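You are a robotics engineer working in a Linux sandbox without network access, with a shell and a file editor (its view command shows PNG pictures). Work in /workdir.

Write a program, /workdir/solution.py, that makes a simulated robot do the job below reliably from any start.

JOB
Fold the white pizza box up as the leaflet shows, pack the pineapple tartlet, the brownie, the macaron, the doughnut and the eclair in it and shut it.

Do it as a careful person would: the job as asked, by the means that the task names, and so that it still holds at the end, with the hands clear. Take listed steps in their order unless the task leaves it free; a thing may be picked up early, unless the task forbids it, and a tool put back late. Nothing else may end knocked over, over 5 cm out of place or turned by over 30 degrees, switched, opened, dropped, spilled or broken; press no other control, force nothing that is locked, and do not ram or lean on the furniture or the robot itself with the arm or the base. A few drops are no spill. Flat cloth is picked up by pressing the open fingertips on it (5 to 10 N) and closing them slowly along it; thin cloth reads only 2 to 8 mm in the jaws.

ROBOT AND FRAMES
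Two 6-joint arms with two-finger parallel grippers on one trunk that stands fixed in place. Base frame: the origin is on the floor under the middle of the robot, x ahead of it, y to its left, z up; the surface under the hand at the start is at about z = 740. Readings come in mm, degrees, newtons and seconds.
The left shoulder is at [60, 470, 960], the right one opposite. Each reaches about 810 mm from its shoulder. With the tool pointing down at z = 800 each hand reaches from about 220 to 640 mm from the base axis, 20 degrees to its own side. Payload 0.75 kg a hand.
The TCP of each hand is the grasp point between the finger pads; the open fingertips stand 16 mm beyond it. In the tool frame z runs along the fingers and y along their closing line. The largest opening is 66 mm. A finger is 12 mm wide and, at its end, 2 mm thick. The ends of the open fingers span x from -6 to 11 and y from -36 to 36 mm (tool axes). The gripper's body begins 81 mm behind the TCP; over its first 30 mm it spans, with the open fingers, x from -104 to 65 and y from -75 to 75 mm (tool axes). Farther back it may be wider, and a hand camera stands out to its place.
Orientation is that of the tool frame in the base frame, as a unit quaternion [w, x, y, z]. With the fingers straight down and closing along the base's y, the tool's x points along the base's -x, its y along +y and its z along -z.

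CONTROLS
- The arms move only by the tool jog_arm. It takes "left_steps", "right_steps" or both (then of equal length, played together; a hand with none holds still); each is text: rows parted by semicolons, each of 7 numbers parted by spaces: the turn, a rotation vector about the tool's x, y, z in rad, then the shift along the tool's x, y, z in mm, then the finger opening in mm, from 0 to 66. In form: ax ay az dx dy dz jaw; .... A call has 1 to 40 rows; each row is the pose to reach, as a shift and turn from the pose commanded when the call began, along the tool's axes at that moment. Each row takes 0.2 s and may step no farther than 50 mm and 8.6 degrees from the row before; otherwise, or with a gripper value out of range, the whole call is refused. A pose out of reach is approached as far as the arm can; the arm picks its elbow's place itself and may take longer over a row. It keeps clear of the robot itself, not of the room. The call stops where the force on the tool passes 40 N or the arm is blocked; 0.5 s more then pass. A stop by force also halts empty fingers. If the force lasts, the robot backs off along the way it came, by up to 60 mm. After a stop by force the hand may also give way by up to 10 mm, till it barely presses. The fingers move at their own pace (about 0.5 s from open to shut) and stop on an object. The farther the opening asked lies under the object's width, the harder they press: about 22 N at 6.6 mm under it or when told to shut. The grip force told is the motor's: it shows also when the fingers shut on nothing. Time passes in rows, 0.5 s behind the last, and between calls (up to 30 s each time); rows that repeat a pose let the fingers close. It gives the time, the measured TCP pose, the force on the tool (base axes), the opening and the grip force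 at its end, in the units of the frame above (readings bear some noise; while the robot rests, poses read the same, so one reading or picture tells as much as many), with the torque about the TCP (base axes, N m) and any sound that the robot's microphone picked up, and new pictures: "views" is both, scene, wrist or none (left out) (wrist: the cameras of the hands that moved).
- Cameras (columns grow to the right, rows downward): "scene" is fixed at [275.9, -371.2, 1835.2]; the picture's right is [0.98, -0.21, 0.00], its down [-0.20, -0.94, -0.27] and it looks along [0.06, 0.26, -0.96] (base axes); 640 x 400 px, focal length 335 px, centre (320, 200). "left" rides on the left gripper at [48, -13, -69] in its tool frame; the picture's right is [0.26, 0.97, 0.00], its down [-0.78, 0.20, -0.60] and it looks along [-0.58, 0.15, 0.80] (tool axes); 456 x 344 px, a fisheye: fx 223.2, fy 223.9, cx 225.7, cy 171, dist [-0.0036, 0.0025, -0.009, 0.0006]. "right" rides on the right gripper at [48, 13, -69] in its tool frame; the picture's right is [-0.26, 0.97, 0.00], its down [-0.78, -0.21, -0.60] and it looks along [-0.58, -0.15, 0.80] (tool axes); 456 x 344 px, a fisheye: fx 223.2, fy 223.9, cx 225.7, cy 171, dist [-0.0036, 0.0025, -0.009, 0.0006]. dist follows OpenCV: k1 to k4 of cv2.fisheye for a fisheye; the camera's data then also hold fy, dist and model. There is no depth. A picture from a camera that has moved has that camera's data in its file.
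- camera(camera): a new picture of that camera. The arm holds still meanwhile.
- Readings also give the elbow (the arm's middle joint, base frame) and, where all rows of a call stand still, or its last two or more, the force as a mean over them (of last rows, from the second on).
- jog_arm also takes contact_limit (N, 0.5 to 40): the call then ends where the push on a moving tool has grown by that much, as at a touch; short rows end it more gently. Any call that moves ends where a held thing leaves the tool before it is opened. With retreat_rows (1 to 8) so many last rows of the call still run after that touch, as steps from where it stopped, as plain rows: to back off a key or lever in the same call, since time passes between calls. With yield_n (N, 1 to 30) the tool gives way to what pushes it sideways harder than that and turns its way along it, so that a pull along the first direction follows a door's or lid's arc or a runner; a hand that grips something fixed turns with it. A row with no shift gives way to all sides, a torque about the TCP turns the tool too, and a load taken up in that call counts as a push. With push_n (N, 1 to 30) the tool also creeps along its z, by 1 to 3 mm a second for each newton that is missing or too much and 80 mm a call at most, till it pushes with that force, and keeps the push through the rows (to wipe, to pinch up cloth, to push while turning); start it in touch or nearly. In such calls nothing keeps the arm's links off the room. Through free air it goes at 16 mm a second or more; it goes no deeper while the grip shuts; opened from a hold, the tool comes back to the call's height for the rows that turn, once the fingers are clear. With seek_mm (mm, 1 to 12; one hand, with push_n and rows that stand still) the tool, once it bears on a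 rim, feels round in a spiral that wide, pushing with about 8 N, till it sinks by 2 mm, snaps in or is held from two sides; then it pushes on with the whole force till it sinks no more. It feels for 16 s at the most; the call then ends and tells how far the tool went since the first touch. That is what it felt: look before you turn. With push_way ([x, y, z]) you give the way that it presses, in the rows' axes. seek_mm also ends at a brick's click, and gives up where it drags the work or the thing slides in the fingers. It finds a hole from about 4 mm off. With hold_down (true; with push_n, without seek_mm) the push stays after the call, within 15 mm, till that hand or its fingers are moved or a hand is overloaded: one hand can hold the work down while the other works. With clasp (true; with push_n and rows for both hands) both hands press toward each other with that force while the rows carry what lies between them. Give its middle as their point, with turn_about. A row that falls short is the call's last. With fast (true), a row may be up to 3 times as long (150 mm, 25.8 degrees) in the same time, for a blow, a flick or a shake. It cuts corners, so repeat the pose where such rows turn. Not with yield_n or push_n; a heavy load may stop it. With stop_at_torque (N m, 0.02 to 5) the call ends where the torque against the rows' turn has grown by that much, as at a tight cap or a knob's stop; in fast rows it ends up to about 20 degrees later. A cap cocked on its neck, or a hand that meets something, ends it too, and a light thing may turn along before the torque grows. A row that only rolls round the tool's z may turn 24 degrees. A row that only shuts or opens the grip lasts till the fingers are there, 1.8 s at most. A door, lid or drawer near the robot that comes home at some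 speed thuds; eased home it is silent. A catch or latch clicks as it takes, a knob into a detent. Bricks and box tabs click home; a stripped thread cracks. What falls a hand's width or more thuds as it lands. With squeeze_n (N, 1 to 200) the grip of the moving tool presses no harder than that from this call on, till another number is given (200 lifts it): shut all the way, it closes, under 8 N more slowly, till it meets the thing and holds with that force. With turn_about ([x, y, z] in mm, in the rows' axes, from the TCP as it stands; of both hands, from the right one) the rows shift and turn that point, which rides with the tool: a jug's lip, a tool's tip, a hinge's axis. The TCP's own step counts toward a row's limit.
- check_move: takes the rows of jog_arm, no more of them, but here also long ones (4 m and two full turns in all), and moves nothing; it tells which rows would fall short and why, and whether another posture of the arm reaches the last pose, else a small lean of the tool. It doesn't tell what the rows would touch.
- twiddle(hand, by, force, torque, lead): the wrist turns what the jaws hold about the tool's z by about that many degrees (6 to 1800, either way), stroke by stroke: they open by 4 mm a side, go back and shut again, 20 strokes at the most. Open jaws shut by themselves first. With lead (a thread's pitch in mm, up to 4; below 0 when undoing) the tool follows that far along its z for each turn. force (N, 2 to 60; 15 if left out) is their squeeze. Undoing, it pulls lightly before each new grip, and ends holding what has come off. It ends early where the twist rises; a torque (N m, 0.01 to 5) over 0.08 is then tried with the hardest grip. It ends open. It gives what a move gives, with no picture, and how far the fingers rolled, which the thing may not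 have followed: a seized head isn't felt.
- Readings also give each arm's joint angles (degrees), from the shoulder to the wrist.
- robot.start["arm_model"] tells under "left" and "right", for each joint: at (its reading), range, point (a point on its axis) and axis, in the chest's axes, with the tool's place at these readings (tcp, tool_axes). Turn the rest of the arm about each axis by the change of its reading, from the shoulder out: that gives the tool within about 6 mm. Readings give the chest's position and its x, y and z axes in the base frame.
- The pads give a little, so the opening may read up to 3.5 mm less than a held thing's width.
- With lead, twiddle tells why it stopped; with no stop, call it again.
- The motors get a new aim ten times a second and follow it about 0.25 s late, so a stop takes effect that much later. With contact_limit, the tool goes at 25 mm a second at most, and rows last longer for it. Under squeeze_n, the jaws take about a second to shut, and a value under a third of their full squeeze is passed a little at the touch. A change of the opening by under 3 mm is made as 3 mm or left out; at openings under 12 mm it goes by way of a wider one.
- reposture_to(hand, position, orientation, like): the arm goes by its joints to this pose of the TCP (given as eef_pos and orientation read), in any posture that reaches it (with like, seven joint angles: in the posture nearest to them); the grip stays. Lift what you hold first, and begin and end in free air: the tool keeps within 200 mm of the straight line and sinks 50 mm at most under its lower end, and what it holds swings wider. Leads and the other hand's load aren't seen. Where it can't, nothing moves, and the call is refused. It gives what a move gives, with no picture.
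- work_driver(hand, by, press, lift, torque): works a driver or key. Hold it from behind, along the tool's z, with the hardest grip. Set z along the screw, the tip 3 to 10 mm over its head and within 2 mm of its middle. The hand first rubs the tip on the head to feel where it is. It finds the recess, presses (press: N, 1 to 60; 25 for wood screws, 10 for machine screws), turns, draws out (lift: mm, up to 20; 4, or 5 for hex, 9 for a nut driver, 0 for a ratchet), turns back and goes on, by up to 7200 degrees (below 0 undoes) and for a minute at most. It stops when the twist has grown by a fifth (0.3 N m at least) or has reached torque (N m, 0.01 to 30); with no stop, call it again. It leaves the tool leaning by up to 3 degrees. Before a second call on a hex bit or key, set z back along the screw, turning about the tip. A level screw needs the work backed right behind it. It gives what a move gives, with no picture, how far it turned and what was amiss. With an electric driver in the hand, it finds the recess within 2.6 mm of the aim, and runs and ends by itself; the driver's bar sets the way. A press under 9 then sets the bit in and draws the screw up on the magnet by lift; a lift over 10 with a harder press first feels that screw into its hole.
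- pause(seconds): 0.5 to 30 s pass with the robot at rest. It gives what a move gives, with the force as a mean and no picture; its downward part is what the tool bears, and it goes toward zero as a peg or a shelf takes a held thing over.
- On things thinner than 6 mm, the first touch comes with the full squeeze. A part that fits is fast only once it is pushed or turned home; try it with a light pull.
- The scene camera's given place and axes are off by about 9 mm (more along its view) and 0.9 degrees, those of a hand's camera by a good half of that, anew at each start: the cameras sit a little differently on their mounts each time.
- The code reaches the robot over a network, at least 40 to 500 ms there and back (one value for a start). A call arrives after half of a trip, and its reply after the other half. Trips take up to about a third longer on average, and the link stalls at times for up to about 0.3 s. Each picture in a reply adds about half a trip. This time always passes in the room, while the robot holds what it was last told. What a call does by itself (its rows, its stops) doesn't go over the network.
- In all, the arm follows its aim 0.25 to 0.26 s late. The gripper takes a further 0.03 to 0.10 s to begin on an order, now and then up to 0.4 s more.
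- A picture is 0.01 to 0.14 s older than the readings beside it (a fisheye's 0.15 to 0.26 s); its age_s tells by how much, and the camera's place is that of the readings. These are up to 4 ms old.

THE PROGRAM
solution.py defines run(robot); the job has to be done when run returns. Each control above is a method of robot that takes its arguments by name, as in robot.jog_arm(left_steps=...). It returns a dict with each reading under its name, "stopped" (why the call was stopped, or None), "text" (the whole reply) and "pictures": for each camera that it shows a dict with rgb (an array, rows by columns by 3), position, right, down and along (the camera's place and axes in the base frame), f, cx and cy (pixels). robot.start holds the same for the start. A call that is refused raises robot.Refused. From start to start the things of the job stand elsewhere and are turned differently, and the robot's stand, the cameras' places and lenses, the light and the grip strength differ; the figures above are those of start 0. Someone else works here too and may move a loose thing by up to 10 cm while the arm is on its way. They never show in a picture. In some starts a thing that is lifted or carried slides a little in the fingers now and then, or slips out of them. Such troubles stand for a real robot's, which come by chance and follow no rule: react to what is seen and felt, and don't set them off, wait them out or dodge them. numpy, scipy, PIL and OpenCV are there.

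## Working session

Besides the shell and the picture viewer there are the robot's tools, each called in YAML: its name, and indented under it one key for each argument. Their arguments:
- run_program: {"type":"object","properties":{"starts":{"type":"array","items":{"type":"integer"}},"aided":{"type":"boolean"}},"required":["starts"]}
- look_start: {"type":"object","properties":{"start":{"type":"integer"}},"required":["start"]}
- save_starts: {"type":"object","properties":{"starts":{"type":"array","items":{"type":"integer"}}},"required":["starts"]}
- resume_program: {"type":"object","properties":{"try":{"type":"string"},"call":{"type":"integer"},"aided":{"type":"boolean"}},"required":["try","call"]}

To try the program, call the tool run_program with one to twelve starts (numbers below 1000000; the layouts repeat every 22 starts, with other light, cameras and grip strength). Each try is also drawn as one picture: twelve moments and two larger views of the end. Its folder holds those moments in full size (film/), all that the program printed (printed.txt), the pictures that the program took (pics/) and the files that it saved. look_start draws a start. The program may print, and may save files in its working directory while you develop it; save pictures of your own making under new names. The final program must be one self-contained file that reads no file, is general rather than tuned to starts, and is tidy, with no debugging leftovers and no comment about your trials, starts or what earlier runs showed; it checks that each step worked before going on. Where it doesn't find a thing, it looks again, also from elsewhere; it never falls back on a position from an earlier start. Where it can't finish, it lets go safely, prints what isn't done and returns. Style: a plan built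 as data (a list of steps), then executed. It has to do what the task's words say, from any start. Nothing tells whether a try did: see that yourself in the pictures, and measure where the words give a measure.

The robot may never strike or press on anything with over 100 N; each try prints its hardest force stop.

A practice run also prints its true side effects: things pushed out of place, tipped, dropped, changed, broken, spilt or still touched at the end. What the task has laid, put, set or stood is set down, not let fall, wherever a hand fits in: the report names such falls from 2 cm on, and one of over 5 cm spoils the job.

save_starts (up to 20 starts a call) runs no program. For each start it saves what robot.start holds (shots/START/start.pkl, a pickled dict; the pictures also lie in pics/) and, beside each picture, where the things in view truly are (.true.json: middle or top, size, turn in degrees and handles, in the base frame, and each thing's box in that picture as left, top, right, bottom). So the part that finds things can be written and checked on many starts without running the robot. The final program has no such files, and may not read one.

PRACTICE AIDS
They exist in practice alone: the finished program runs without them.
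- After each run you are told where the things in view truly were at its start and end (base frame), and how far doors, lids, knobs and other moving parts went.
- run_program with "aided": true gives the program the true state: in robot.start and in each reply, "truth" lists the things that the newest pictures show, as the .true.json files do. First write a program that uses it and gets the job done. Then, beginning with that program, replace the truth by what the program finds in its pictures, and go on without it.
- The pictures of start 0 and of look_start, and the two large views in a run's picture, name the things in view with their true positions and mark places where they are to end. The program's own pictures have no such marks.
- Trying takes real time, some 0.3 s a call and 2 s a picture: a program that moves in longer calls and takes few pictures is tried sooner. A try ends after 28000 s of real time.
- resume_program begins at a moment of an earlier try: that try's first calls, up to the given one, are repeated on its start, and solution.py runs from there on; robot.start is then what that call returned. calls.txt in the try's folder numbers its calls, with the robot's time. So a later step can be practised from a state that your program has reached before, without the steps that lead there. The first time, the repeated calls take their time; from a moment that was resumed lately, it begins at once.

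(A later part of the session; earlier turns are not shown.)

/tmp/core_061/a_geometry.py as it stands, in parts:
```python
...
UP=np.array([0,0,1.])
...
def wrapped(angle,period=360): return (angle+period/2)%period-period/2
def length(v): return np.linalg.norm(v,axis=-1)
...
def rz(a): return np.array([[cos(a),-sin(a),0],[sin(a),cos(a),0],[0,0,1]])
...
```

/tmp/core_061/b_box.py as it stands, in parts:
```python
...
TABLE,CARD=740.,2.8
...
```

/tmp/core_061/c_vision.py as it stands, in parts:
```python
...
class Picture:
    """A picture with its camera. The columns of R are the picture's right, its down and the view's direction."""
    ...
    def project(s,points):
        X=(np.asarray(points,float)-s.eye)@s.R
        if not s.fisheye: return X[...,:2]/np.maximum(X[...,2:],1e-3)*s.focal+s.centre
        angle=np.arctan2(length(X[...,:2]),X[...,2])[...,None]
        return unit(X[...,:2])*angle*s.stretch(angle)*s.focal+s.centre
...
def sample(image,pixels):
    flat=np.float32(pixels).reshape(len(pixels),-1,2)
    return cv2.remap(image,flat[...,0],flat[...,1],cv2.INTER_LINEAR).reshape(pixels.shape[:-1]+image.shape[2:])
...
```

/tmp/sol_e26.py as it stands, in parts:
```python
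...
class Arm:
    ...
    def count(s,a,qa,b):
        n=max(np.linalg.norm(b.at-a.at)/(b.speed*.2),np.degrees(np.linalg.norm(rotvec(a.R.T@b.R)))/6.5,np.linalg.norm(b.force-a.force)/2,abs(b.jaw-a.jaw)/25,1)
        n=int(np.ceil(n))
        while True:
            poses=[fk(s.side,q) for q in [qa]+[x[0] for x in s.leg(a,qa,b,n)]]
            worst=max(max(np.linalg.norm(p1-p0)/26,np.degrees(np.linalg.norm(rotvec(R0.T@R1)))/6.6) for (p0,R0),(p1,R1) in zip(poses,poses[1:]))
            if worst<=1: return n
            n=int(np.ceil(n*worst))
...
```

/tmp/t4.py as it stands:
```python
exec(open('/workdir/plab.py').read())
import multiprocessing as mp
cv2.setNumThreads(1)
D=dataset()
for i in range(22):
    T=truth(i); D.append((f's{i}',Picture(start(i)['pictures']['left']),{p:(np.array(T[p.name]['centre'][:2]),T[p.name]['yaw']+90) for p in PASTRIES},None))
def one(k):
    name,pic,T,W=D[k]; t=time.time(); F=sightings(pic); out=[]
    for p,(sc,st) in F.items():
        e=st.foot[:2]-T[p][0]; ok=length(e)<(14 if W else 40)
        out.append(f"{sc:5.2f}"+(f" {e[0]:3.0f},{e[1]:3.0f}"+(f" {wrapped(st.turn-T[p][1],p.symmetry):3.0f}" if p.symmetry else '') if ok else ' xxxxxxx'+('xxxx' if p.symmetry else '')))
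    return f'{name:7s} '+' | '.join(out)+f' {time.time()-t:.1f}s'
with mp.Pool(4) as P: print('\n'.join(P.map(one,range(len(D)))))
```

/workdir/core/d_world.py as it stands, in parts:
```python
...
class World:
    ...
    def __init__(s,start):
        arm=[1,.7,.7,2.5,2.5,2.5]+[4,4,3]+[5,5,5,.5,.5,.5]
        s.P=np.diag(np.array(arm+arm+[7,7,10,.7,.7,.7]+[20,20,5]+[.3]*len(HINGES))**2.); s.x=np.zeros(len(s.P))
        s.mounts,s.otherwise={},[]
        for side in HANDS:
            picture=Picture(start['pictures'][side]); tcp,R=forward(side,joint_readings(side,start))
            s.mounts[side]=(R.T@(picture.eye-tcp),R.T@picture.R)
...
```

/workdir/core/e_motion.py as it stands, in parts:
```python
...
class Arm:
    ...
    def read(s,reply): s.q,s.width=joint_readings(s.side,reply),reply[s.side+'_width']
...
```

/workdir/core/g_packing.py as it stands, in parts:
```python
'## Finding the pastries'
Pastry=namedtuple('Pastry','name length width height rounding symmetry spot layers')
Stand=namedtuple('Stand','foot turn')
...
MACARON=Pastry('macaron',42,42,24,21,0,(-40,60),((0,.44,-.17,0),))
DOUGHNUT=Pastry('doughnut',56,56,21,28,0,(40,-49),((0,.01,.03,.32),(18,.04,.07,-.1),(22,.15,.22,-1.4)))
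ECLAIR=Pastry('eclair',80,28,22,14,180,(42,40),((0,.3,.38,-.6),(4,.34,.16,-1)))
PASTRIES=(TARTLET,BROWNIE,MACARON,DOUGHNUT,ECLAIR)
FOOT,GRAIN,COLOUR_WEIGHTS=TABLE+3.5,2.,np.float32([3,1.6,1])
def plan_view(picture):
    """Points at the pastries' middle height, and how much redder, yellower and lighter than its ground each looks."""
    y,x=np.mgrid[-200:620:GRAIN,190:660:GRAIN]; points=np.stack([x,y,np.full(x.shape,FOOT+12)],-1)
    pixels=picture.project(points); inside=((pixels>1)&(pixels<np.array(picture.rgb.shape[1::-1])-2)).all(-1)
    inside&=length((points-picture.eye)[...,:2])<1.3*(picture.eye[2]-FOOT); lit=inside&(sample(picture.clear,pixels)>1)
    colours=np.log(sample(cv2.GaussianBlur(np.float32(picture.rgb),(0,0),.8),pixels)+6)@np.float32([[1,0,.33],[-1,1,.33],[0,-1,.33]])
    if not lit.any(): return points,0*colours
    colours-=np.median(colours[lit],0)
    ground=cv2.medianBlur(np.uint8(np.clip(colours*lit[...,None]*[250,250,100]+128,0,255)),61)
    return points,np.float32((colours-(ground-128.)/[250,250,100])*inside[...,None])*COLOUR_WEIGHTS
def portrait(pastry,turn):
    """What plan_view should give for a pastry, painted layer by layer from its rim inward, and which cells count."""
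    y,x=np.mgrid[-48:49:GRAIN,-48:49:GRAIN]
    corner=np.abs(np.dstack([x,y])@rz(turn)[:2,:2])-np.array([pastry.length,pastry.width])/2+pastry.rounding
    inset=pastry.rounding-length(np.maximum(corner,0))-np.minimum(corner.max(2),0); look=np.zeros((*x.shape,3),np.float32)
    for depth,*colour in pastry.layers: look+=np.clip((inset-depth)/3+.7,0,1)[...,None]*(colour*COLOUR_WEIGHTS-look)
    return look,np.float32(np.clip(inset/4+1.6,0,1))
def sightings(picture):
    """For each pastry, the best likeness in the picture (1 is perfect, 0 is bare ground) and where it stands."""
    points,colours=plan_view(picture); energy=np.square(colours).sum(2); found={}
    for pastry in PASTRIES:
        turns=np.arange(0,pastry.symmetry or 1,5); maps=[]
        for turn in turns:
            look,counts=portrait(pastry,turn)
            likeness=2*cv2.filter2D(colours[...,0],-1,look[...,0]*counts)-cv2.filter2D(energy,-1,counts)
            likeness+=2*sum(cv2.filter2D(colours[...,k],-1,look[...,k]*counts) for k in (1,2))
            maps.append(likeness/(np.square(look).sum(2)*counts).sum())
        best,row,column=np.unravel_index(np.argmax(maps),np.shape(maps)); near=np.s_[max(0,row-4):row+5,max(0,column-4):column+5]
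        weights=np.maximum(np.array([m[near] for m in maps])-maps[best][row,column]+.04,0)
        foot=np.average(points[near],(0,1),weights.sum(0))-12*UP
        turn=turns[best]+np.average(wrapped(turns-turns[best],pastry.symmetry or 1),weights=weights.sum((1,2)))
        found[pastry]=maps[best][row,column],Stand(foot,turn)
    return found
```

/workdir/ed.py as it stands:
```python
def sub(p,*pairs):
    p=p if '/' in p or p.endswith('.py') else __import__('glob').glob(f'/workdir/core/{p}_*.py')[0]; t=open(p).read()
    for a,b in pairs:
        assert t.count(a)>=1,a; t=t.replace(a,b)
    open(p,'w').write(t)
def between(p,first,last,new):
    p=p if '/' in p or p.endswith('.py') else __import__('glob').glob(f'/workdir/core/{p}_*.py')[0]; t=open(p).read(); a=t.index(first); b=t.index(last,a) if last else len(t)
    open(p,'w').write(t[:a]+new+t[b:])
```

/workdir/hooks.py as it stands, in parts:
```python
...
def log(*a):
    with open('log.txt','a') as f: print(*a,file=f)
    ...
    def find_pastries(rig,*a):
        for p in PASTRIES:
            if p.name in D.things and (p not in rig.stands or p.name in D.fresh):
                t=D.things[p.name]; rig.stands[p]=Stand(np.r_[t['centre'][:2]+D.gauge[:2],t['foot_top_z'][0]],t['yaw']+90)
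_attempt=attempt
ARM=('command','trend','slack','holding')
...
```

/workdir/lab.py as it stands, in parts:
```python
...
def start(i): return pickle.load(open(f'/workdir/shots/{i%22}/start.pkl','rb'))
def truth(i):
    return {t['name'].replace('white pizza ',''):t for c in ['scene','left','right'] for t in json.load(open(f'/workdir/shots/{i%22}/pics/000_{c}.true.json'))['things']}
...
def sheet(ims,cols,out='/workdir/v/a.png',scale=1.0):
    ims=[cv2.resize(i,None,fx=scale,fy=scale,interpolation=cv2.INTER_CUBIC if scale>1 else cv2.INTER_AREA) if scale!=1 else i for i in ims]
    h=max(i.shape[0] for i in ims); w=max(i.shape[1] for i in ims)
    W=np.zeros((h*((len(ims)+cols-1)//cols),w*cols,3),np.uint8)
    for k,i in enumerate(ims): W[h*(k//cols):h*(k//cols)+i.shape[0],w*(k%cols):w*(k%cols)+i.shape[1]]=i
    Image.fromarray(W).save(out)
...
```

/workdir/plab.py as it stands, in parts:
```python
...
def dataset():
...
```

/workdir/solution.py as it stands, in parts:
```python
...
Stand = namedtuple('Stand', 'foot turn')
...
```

```bash
cd /workdir; python - <<'E'
from ed import *
between('g','FOOT,GRAIN',None,'''FOOT,GRAIN,COLOUR_WEIGHTS=TABLE+3.5,2.,np.float32([3,1.6,1])
def plan_view(picture):
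    """Points at the pastries' middle height, and how much redder, yellower and lighter than its ground each looks."""
    (x,y,z),plane=picture.eye,FOOT+12; reach=1.2*(z-plane)
    y,x=np.mgrid[max(y-reach,-200):min(y+reach,620):GRAIN,max(x-reach,190):min(x+reach,660):GRAIN]
    points=np.stack([x,y,np.full(x.shape,plane)],-1); pixels=picture.project(points)
    colours=np.log(sample(cv2.GaussianBlur(np.float32(picture.rgb),(0,0),.8),pixels)+6)@np.float32([[1,0,.33],[-1,1,.33],[0,-1,.33]])
    seen=((pixels>1)&(pixels<np.array(picture.rgb.shape[1::-1])-2)).all(-1); lit=seen&(sample(picture.clear,pixels)>1)
    if lit.sum()<500: return points,np.zeros(colours.shape,np.float32)
    colours-=np.median(colours[lit],0); black=~lit&(cv2.blur(colours[...,0],(3,3))<.1)
    seen&=~ndimage.binary_dilation(ndimage.binary_opening(black,iterations=4),iterations=2)
    ground=cv2.medianBlur(np.uint8(np.clip(colours*lit[...,None]*[250,250,100]+128,0,255)),61)
    return points,softened((colours-(ground-128.)/[250,250,100])*seen[...,None])
def softened(colours): return cv2.GaussianBlur(np.float32(colours),(0,0),1.)*COLOUR_WEIGHTS
def portrait(pastry,turn):
    """What plan_view should give for a pastry, painted layer by layer from its rim inward, and which cells count."""
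    y,x=np.mgrid[-52:53:GRAIN,-52:53:GRAIN]
    corner=np.abs(np.dstack([x,y])@rz(turn)[:2,:2])-np.array([pastry.length,pastry.width])/2+pastry.rounding
    inset=pastry.rounding-length(np.maximum(corner,0))-np.minimum(corner.max(2),0); look=np.zeros((*x.shape,3))
    for depth,*colour in pastry.layers: look+=np.clip((inset-depth)/2+1,0,1)[...,None]*(colour-look)
    return softened(look),np.float32(np.clip(inset/4+pastry.margin,0,1))
Sighting=namedtuple('Sighting','gain likeness pastry stand')
def sightings(picture,plan,pastry):
    """The places at which a plan view looks most like the pastry. A likeness of 1 is perfect, 0 is bare ground."""
    (points,colours),turns,gains=plan,np.arange(0,pastry.symmetry or 1,7.5),[]
    for turn in turns:
        look,counts=portrait(pastry,turn); full=(np.square(look).sum(2)*counts).sum()
        overlap=sum(cv2.filter2D(colours[...,k],-1,look[...,k]*counts) for k in range(3))
        gains.append(2*overlap-cv2.filter2D(np.square(colours).sum(2),-1,counts))
    gains=np.array(gains); best=gains.max(0)
    for row,column in np.argwhere((best>.1*full)&(best==ndimage.maximum_filter(best,15))):
        near=np.s_[...,max(0,row-4):row+5,max(0,column-4):column+5]; weights=np.maximum(gains[near]-best[row,column]+.05*full,0)
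        point=np.average(points[near[1:]],(0,1),weights.sum(0)); turn=turns[gains[:,row,column].argmax()]
        turn+=np.average(wrapped(turns-turn,pastry.symmetry or 1),weights=weights.sum((1,2)))
        yield Sighting(best[row,column],best[row,column]/full,pastry,Stand(point-12*UP,turn))
def pastries_in(picture):
    """The pastries that a picture shows; each place goes to the one that explains it best."""
    plan,found=plan_view(picture),{}
    for new in sorted((one for pastry in PASTRIES for one in sightings(picture,plan,pastry)),key=lambda one:-one.likeness):
        if new.pastry not in found and all(length(new.stand.foot-old.stand.foot)>32 for old in found.values()): found[new.pastry]=new
    return found
''')
sub('g',("symmetry spot layers'","symmetry spot layers margin',defaults=[2.6]"),("(22,.15,.22,-1.4)))","(22,.15,.22,-1.4)),1.3)"))
sub('/tmp/t4.py',("F=sightings(pic)","F=pastries_in(pic)"),("    for p,(sc,st) in F.items():\n","    for p in PASTRIES:\n        if p not in F: out.append(' '*(13+4*bool(p.symmetry))); continue\n        sc,st=F[p].likeness,F[p].stand\n"),("Pool(4)","Pool(2)"))
E
python /tmp/t4.py
```

```text
0/342    0.78  -2, -3 |  0.59  -5,  5  -9 |  0.76  -1,  1 |  0.40 xxxxxxx |  0.48 xxxxxxxxxxx 0.3s
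0/348    0.72   0, -3 |  0.52 xxxxxxxxxxx |               |  0.32 xxxxxxx |  0.67 xxxxxxxxxxx 0.3s
0/350                 |  0.81  -2,  2   1 |  0.78  -6, -4 |  0.41 xxxxxxx |  0.84 xxxxxxxxxxx 0.3s
0/357    0.61  -1,-11 |  0.83  -1,  1   1 |               |  0.36 xxxxxxx |  0.66 xxxxxxxxxxx 0.3s
0/359    0.16 xxxxxxx |  0.74 xxxxxxxxxxx |  0.94  -1, -0 |  0.52  -2, -4 |  0.29 xxxxxxxxxxx 0.3s
0/365    0.19 xxxxxxx |  0.70 xxxxxxxxxxx |  0.84   0,  0 |  0.36 xxxxxxx |  0.60 xxxxxxxxxxx 0.3s
0/367    0.15 xxxxxxx |  0.32 xxxxxxxxxxx |               |  0.66  -1, -1 |  0.63  -4,  1  13 0.3s
0/374    0.62  -4, -5 |  0.56 xxxxxxxxxxx |               |  0.84   1, -2 |  0.40 xxxxxxxxxxx 0.3s
0/376    0.10 xxxxxxx |  0.44 xxxxxxxxxxx |  0.15 xxxxxxx |  0.45 xxxxxxx |  0.91  -2, -0   1 0.3s
0/382    0.19 xxxxxxx |  0.62   2,  6  -1 |  0.82   0, -1 |  0.38 xxxxxxx |  0.95  -0,  0   0 0.3s
19/318   0.75  -2, -4 |  0.64  -3,  9  -4 |  0.84  -2, -2 |  0.26 xxxxxxx |  0.33 xxxxxxxxxxx 0.3s
19/324   0.71  -1, -3 |  0.39 xxxxxxxxxxx |               |  0.30 xxxxxxx |  0.29 xxxxxxxxxxx 0.3s
19/326                |  0.85  -2, -1   1 |  0.14 xxxxxxx |  0.26 xxxxxxx |  0.49 xxxxxxxxxxx 0.3s
19/333   0.60  -2, -9 |  0.85  -3, -0   1 |  0.11 xxxxxxx |  0.39 xxxxxxx |  0.21 xxxxxxxxxxx 0.3s
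19/335                |  0.35 xxxxxxxxxxx |  0.96  -2, -2 |  0.46  -4, -2 |  0.63 xxxxxxxxxxx 0.3s
19/341   0.17 xxxxxxx |  0.63  -3,  6   1 |  0.82  -1, -0 |  0.38 xxxxxxx |  0.57 xxxxxxxxxxx 0.3s
19/343                |                   |               |  0.79  -2, -1 |  0.66  -3,  8   0 0.3s
19/350   0.63  -5, -3 |  0.44 xxxxxxxxxxx |               |  0.80  -2, -2 |  0.31 xxxxxxxxxxx 0.3s
19/352   0.12 xxxxxxx |  0.32 xxxxxxxxxxx |  0.66 xxxxxxx |  0.46 xxxxxxx |  0.77  -2,  1  -1 0.2s
19/358   0.15 xxxxxxx |  0.59  -0,  3   8 |  0.80  -3, -2 |  0.28  -3, -4 |  0.34 xxxxxxxxxxx 0.3s
8/280    0.73  -3, -5 |  0.85   1, -4   0 |  0.86  -1, -6 |  0.29 xxxxxxx |  0.77 xxxxxxxxxxx 0.2s
8/287    0.73  -0, -5 |  0.70 xxxxxxxxxxx |               |  0.29 xxxxxxx |  0.24 xxxxxxxxxxx 0.3s
8/289    0.15 xxxxxxx |  0.86  -2, -1  -1 |  0.30 xxxxxxx |  0.21 xxxxxxx |  0.68  -4,  8   0 0.3s
8/295    0.59  -1,-10 |  0.27 xxxxxxxxxxx |               |  0.48 xxxxxxx |  0.50 xxxxxxxxxxx 0.3s
8/297                 |  0.33 xxxxxxxxxxx |  0.94  -2, -2 |  0.64  -0, -4 |  0.90  -4, -1   2 0.3s
8/304    0.18 xxxxxxx |  0.67 xxxxxxxxxxx |  0.87  -1, -2 |  0.36 xxxxxxx |  0.51 xxxxxxxxxxx 0.3s
8/306    0.28 xxxxxxx |  0.87 xxxxxxxxxxx |               |  0.14 xxxxxxx |  0.88  -2, -1  -1 0.3s
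8/312    0.60  -1,-10 |  0.83  -1,  0  -2 |  0.59   1, -6 |  0.43 xxxxxxx |  0.50 xxxxxxxxxxx 0.3s
8/315    0.13 xxxxxxx |  0.43 xxxxxxxxxxx |  0.13 xxxxxxx |  0.80 xxxxxxx |  0.38 xxxxxxxxxxx 0.3s
8/321    0.66  -5, -6 |  0.44 xxxxxxxxxxx |               |  0.82  -1, -2 |  0.29 xxxxxxxxxxx 0.2s
s0       0.86   4, -7 |  0.94   3, -5   1 |  0.67  13, -6 |  0.44 xxxxxxx |  0.90   5, -3   3 0.6s
s1       0.57  11,  4 |  0.55   0, -2  -4 |  0.95   5, -1 |  0.71   2, -4 |  0.95   6, -4   1 0.6s
s2       0.80   8, 10 |  0.61 xxxxxxxxxxx |  0.95   5, 10 |  0.57   4,  9 |  0.87   4,  8   1 0.6s
s3       0.53 -10,-31 |  0.90 -10,-36  -0 |  0.94 xxxxxxx |  0.47 xxxxxxx |  0.76 -11,-37   0 0.6s
s4       0.75 -16,-20 |  0.78 -24,-20  10 |  0.92 -19,-21 |  0.54 xxxxxxx |  0.91 -16,-19  -1 0.6s
s5       0.80  10, 35 |  0.85 xxxxxxxxxxx |  0.94  11, 33 |  0.57  13, 32 |  0.95  18, 34  -1 0.6s
s6       0.36 xxxxxxx |  0.94  -3, 13   0 |  0.96  -3, 12 |  0.65  -2, 10 |  0.61  -4, 12  -1 0.6s
s7       0.84  -2, 14 |  0.87  -1, 12  -2 |  0.97  -5, 12 |  0.66  -8, 11 |  0.85  -8, 12  -0 0.6s
s8       0.85 -12,-12 |  0.92 -16,-12   1 |  0.97 -10,-12 |  0.75  -9,-12 |  0.93 -15, -9   3 0.6s
s9       0.83   4, -4 |  0.35 xxxxxxxxxxx |  0.96  -1, -5 |  0.73  -3, -5 |  0.97  -0, -7   1 0.6s
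s10      0.85  -3,  3 |  0.90  -2,  4  -1 |  0.96  -5,  3 |  0.64  -7,  0 |  0.93  -5,  2  -2 0.6s
s11      0.84  -7, 11 |  0.91  -9,  9   1 |  0.95 -10, 15 |  0.52 -14, 16 |  0.88 -14, 14   0 0.6s
s12      0.84  -4, -5 |  0.88  -8,-10  -0 |  0.96  -5, -5 |  0.70  -8, -5 |  0.82 -11, -7   2 0.6s
s13      0.83  -2, 11 |  0.85  -7, 11  -4 |  0.96  -4, 13 |  0.51  -7, 15 |  0.66 -18,  9  22 0.6s
s14      0.83  -6,  2 |  0.57 xxxxxxxxxxx |  0.97  -3, -0 |  0.58   1, -2 |  0.90   2,  4  -1 0.6s
s15      0.27 -38,  6 |  0.90 -21, -1  -0 |  0.96 -19, -5 |  0.61 -15, -4 |  0.94 -16,  0  -2 0.6s
s16      0.83   7, -4 |  0.36 xxxxxxxxxxx |  0.97   5,-12 |  0.68   4,-21 |  0.93  16,-18   6 0.6s
s17      0.86   4, 20 |  0.93   8, 21  -1 |  0.96   4, 18 |  0.71   5, 15 |  0.94   8, 17  -1 0.6s
s18      0.87   3, -1 |  0.94   5,  1  -1 |  0.95   4, -1 |  0.66   5, -3 |  0.92   5, -2   0 0.6s
s19      0.84  -3,-14 |  0.79  -5,-11  11 |  0.98  -5,-15 |  0.69  -7,-16 |  0.94  -3,-17   2 0.6s
s20      0.84  16,-19 |  0.92   9,-11   3 |  0.85  22,-15 |  0.43 xxxxxxx |  0.92  15, -6   2 0.6s
s21      0.36 xxxxxxx |  0.79  -2,  9  -2 |  0.95   0,  2 |  0.70   1,  0 |  0.87   4,  5  -2 0.6s
```

```bash
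cd /workdir; cat > /tmp/t5.py <<'E'
exec(open('/workdir/plab.py').read())
D=dataset()
for i in range(22):
    T=truth(i); D.append((f's{i}',Picture(start(i)['pictures']['left']),{p:(np.array(T[p.name]['centre'][:2]),T[p.name]['yaw']+90) for p in PASTRIES},None))
ims=[]
for name,pic,T,W in D:
    if name not in sys.argv: continue
    im=pic.rgb.copy()
    for p,s in pastries_in(pic).items():
        x,y=pic.project(s.stand.foot+12*UP).astype(int); cv2.circle(im,(x,y),3,(255,0,0),-1); cv2.putText(im,f'{p.name[0]}{s.likeness:.2f}',(min(x,400),max(y,12)+12),0,.45,(0,255,255),1)
    ims.append(cv2.putText(im,name,(4,335),0,.6,(255,255,0),2))
sheet(ims,4)
E
python /tmp/t5.py 0/348 0/350 0/357 0/359 0/365 8/280 8/287 8/304 8/306 s2 s4 19/335
```

```text
(no output)
```

View /workdir/v/a.png

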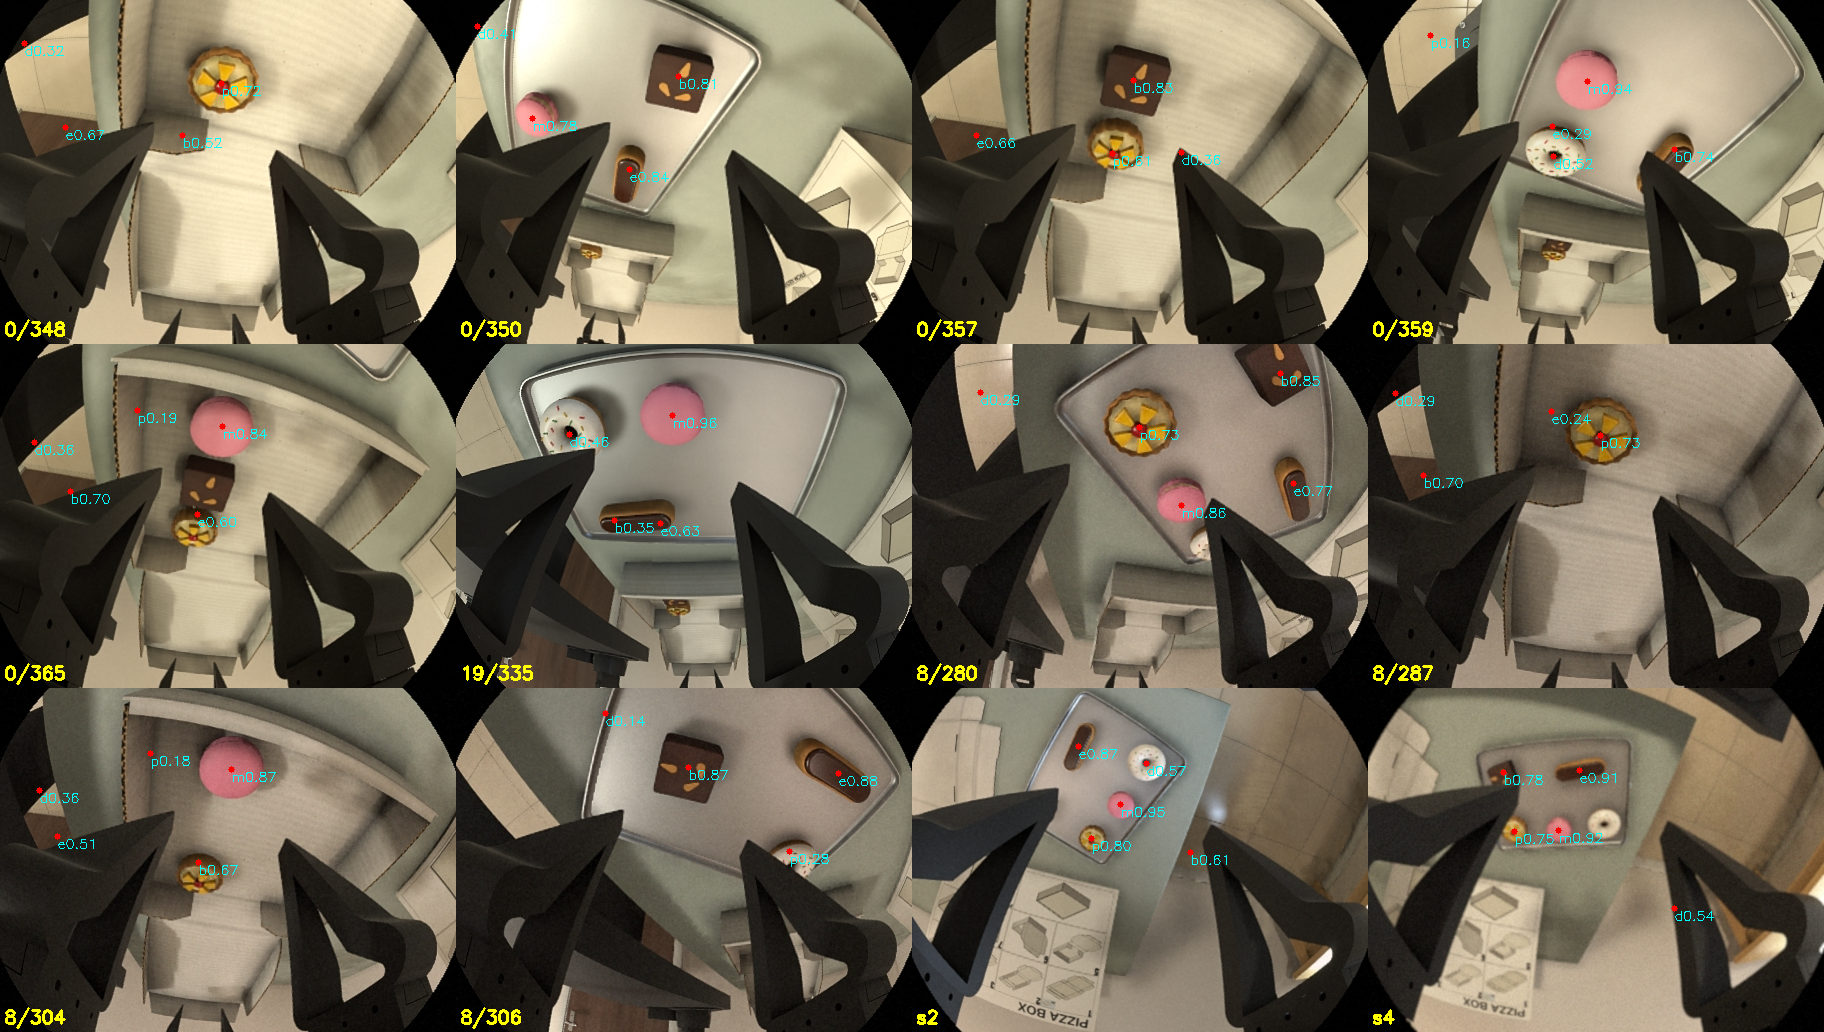

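```bash
cd /workdir; python - <<'E'
from ed import *
between('g','def plan_view',None,'''def plan_view(picture):
    """Points at the pastries' middle height, and how much redder, yellower and lighter than its ground each looks.

    Also tells at which of them a pastry would be seen whole and from above.
    """
    (x,y,z),plane=picture.eye,FOOT+12; steep=.8*(z-plane); reach=steep+55
    y,x=np.mgrid[max(y-reach,-200):min(y+reach,620):GRAIN,max(x-reach,185):min(x+reach,680):GRAIN]
    points=np.stack([x,y,np.full(x.shape,plane)],-1); pixels=picture.project(points)
    colours=np.log(sample(cv2.GaussianBlur(np.float32(picture.rgb),(0,0),.8),pixels)+6)@np.float32([[1,0,.33],[-1,1,.33],[0,-1,.33]])
    seen=((pixels>1)&(pixels<np.array(picture.rgb.shape[1::-1])-2)).all(-1); lit=seen&(sample(picture.clear,pixels)>1)
    colours-=np.median(colours[lit] if lit.any() else 0,0); black=~lit&(cv2.blur(colours[...,0],(3,3))<.1)
    seen&=~ndimage.binary_dilation(ndimage.binary_propagation(ndimage.binary_erosion(black,iterations=5),mask=black),iterations=2)
    ground=cv2.medianBlur(np.uint8(np.clip(colours*lit[...,None]*[250,250,100]+128,0,255)),61)
    whole=(cv2.blur(np.float32(seen),(23,23))>.85)&(length((points-picture.eye)[...,:2])<steep)&(x>235)
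    return points,softened((colours-(ground-128.)/[250,250,100])*seen[...,None]),whole
def softened(colours): return cv2.GaussianBlur(np.float32(colours),(0,0),1.)*COLOUR_WEIGHTS
def portrait(pastry,turn):
    """What plan_view should give for a pastry, painted layer by layer from its rim inward, and which cells count."""
    y,x=np.mgrid[-52:53:GRAIN,-52:53:GRAIN]
    corner=np.abs(np.dstack([x,y])@rz(turn)[:2,:2])-np.array([pastry.length,pastry.width])/2+pastry.rounding
    inset=pastry.rounding-length(np.maximum(corner,0))-np.minimum(corner.max(2),0); look=np.zeros((*x.shape,3))
    for depth,*colour in pastry.layers: look+=np.clip((inset-depth)/2+1,0,1)[...,None]*(colour-look)
    return softened(look),np.float32(np.clip(inset/4+pastry.margin,0,1))
Sighting=namedtuple('Sighting','likeness pastry stand')
def sightings(points,colours,whole,pastry):
    """The places at which a plan view looks like the pastry. A likeness of 1 is perfect, 0 is bare ground."""
    turns,scores=np.arange(0,pastry.symmetry or 1,7.5),[]
    for turn in turns:
        look,counts=portrait(pastry,turn)
        overlap=sum(cv2.filter2D(colours[...,k],-1,look[...,k]*counts) for k in range(3))
        scores.append((2*overlap-cv2.filter2D(np.square(colours).sum(2),-1,counts))/(np.square(look).sum(2)*counts).sum())
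    scores=np.array(scores); best=scores.max(0)
    for row,column in np.argwhere(whole&(best>.1)&(best==ndimage.maximum_filter(best,15))):
        near=np.s_[max(0,row-4):row+5,max(0,column-4):column+5]; weights=np.maximum(scores[:,near[0],near[1]]-best[row,column]+.05,0)
        point=np.average(points[near],(0,1),weights.sum(0)); turn=turns[scores[:,row,column].argmax()]
        turn+=np.average(wrapped(turns-turn,pastry.symmetry or 1),weights=weights.sum((1,2)))
        yield Sighting(best[row,column],pastry,Stand(point-12*UP,turn))
def pastries_in(picture):
    """The pastries that a picture shows; each place goes to the one that is most like it."""
    plan,found=plan_view(picture),{}
    for new in sorted((one for pastry in PASTRIES for one in sightings(*plan,pastry)),key=lambda one:-one.likeness):
        if new.pastry not in found and all(length(new.stand.foot-old.stand.foot)>32 for old in found.values()): found[new.pastry]=new
    return found
''')
E
python /tmp/t4.py | cut -c1-92
```

```text
0/342    0.78  -2, -3 |  0.45 xxxxxxxxxxx |               |               |                 
0/348    0.72   0, -3 |  0.28 xxxxxxxxxxx |               |  0.15 xxxxxxx |                 
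0/350                 |  0.81  -2,  3   1 |               |  0.12 xxxxxxx |  0.14 xxxxxxxxxx
0/357                 |  0.83  -1,  1   2 |               |  0.15 xxxxxxx |  0.19 xxxxxxxxxx
0/359                 |                   |  0.94  -1, -0 |  0.14 xxxxxxx |                 
0/365                 |  0.42 xxxxxxxxxxx |  0.84  -0,  1 |  0.24 xxxxxxx |  0.11 xxxxxxxxxx
0/367    0.15 xxxxxxx |                   |               |  0.66  -1, -0 |                 
0/374                 |  0.46 xxxxxxxxxxx |               |  0.82   0, -2 |                 
0/376                 |  0.15 xxxxxxxxxxx |  0.15 xxxxxxx |  0.14 xxxxxxx |  0.91  -2, -0   
0/382                 |  0.43 xxxxxxxxxxx |  0.83   0, -0 |               |  0.95  -0,  0  -
19/318   0.75  -2, -4 |  0.14 xxxxxxxxxxx |  0.85  -2, -2 |               |  0.11 xxxxxxxxxx
19/324   0.71  -1, -3 |  0.31 xxxxxxxxxxx |               |  0.18 xxxxxxx |                 
19/326                |  0.85  -2, -1   1 |  0.14 xxxxxxx |               |                 
19/333   0.10 xxxxxxx |  0.84  -3, -0   1 |               |  0.18 xxxxxxx |                 
19/335                |  0.24 xxxxxxxxxxx |  0.96  -2, -2 |  0.18 xxxxxxx |  0.11 xxxxxxxxxx
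19/341                |  0.62  -3,  6   1 |  0.83  -1, -0 |  0.26 xxxxxxx |  0.37 xxxxxxxxxx
19/343                |                   |               |  0.77  -3, -1 |                 
19/350   0.63  -5, -3 |  0.43 xxxxxxxxxxx |               |  0.78  -2, -2 |                 
19/352                |  0.12 xxxxxxxxxxx |               |               |  0.76  -2,  1  -
19/358                |  0.37 xxxxxxxxxxx |  0.81  -3, -2 |  0.20 xxxxxxx |                 
8/280    0.74  -3, -4 |  0.86   1, -4   1 |               |  0.14 xxxxxxx |                 
8/287    0.74  -0, -5 |  0.26 xxxxxxxxxxx |               |  0.17 xxxxxxx |                 
8/289                 |  0.86  -2, -1  -1 |               |               |  0.16 xxxxxxxxxx
8/295                 |  0.21 xxxxxxxxxxx |               |  0.19 xxxxxxx |  0.31 xxxxxxxxxx
8/297                 |  0.61 xxxxxxxxxxx |  0.94  -2, -2 |  0.12 xxxxxxx |  0.16 xxxxxxxxxx
8/304                 |  0.43 xxxxxxxxxxx |  0.87  -1, -2 |  0.30 xxxxxxx |                 
8/306    0.30 xxxxxxx |  0.87 xxxxxxxxxxx |               |               |                 
8/312    0.18 xxxxxxx |  0.82  -1,  1  -3 |  0.12 xxxxxxx |  0.25 xxxxxxx |                 
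8/315                 |  0.16 xxxxxxxxxxx |               |  0.79 xxxxxxx |  0.38 xxxxxxxxxx
8/321                 |                   |               |  0.82  -1, -2 |  0.40 xxxxxxxxxx
s0       0.85   4, -7 |  0.93   3, -5   1 |  0.13 xxxxxxx |  0.12 xxxxxxx |  0.90   5, -3   
s1       0.24 xxxxxxx |  0.41 xxxxxxxxxxx |  0.96   4, -1 |  0.71   2, -4 |  0.95   6, -4   
s2       0.80   8, 10 |  0.62 xxxxxxxxxxx |  0.95   5, 10 |  0.55   4,  9 |  0.87   4,  8   
s3       0.31 xxxxxxx |  0.90 -10,-36   1 |  0.94 xxxxxxx |  0.38 xxxxxxx |  0.76 -11,-37   
s4       0.75 -16,-20 |  0.36 xxxxxxxxxxx |  0.92 -19,-21 |  0.40 -19,-22 |  0.92 -16,-19  -
s5       0.80  10, 35 |  0.84 xxxxxxxxxxx |  0.95  11, 33 |  0.58  13, 32 |  0.95  18, 34  -
s6       0.36 xxxxxxx |  0.94  -3, 13  -0 |  0.96  -3, 12 |  0.65  -3, 10 |  0.61  -4, 12  -
s7       0.85  -2, 14 |  0.87  -1, 12  -2 |  0.97  -5, 12 |  0.67  -8, 12 |  0.85  -9, 13   
s8       0.85 -12,-12 |  0.92 -16,-12   2 |  0.97 -10,-12 |  0.73  -9,-12 |  0.93 -15, -9   
s9       0.82   4, -4 |  0.19 xxxxxxxxxxx |  0.95  -1, -5 |  0.73  -3, -5 |  0.97  -0, -7   
s10      0.84  -3,  3 |  0.91  -2,  4  -1 |  0.96  -5,  3 |  0.27 xxxxxxx |  0.93  -5,  2  -
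s11      0.84  -7, 11 |  0.91  -9,  9   2 |  0.95  -9, 15 |  0.28 xxxxxxx |  0.87 -14, 14   
s12      0.84  -3, -5 |  0.88  -8,-10  -1 |  0.96  -6, -5 |  0.70  -8, -5 |  0.82 -11, -7   
s13      0.83  -2, 11 |  0.85  -7, 11  -6 |  0.96  -5, 13 |  0.51  -7, 15 |  0.38 xxxxxxxxxx
s14      0.83  -6,  2 |  0.56 xxxxxxxxxxx |  0.97  -3, -0 |  0.57   1, -2 |  0.57 xxxxxxxxxx
s15      0.22 xxxxxxx |  0.91 -21, -1  -0 |  0.96 -20, -5 |  0.60 -15, -4 |  0.94 -16, -0  -
s16      0.83   7, -5 |  0.35 xxxxxxxxxxx |  0.96   5,-12 |  0.64   4,-21 |  0.93  16,-18   
s17      0.86   4, 20 |  0.93   8, 21  -1 |  0.96   4, 18 |  0.70   5, 15 |  0.95   8, 17  -
s18      0.87   3, -1 |  0.94   5,  1  -2 |  0.95   4, -1 |  0.67   5, -3 |  0.92   5, -2  -
s19      0.84  -2,-14 |  0.76  -6,-10  11 |  0.97  -5,-15 |  0.70  -7,-16 |  0.94  -3,-18   
s20      0.84  16,-19 |  0.91   9,-11   3 |  0.85  22,-15 |  0.12 xxxxxxx |  0.91  15, -6   
s21      0.36 xxxxxxx |  0.79  -2,  9  -2 |  0.96   0,  2 |  0.69   1,  0 |  0.88   4,  5  -
```

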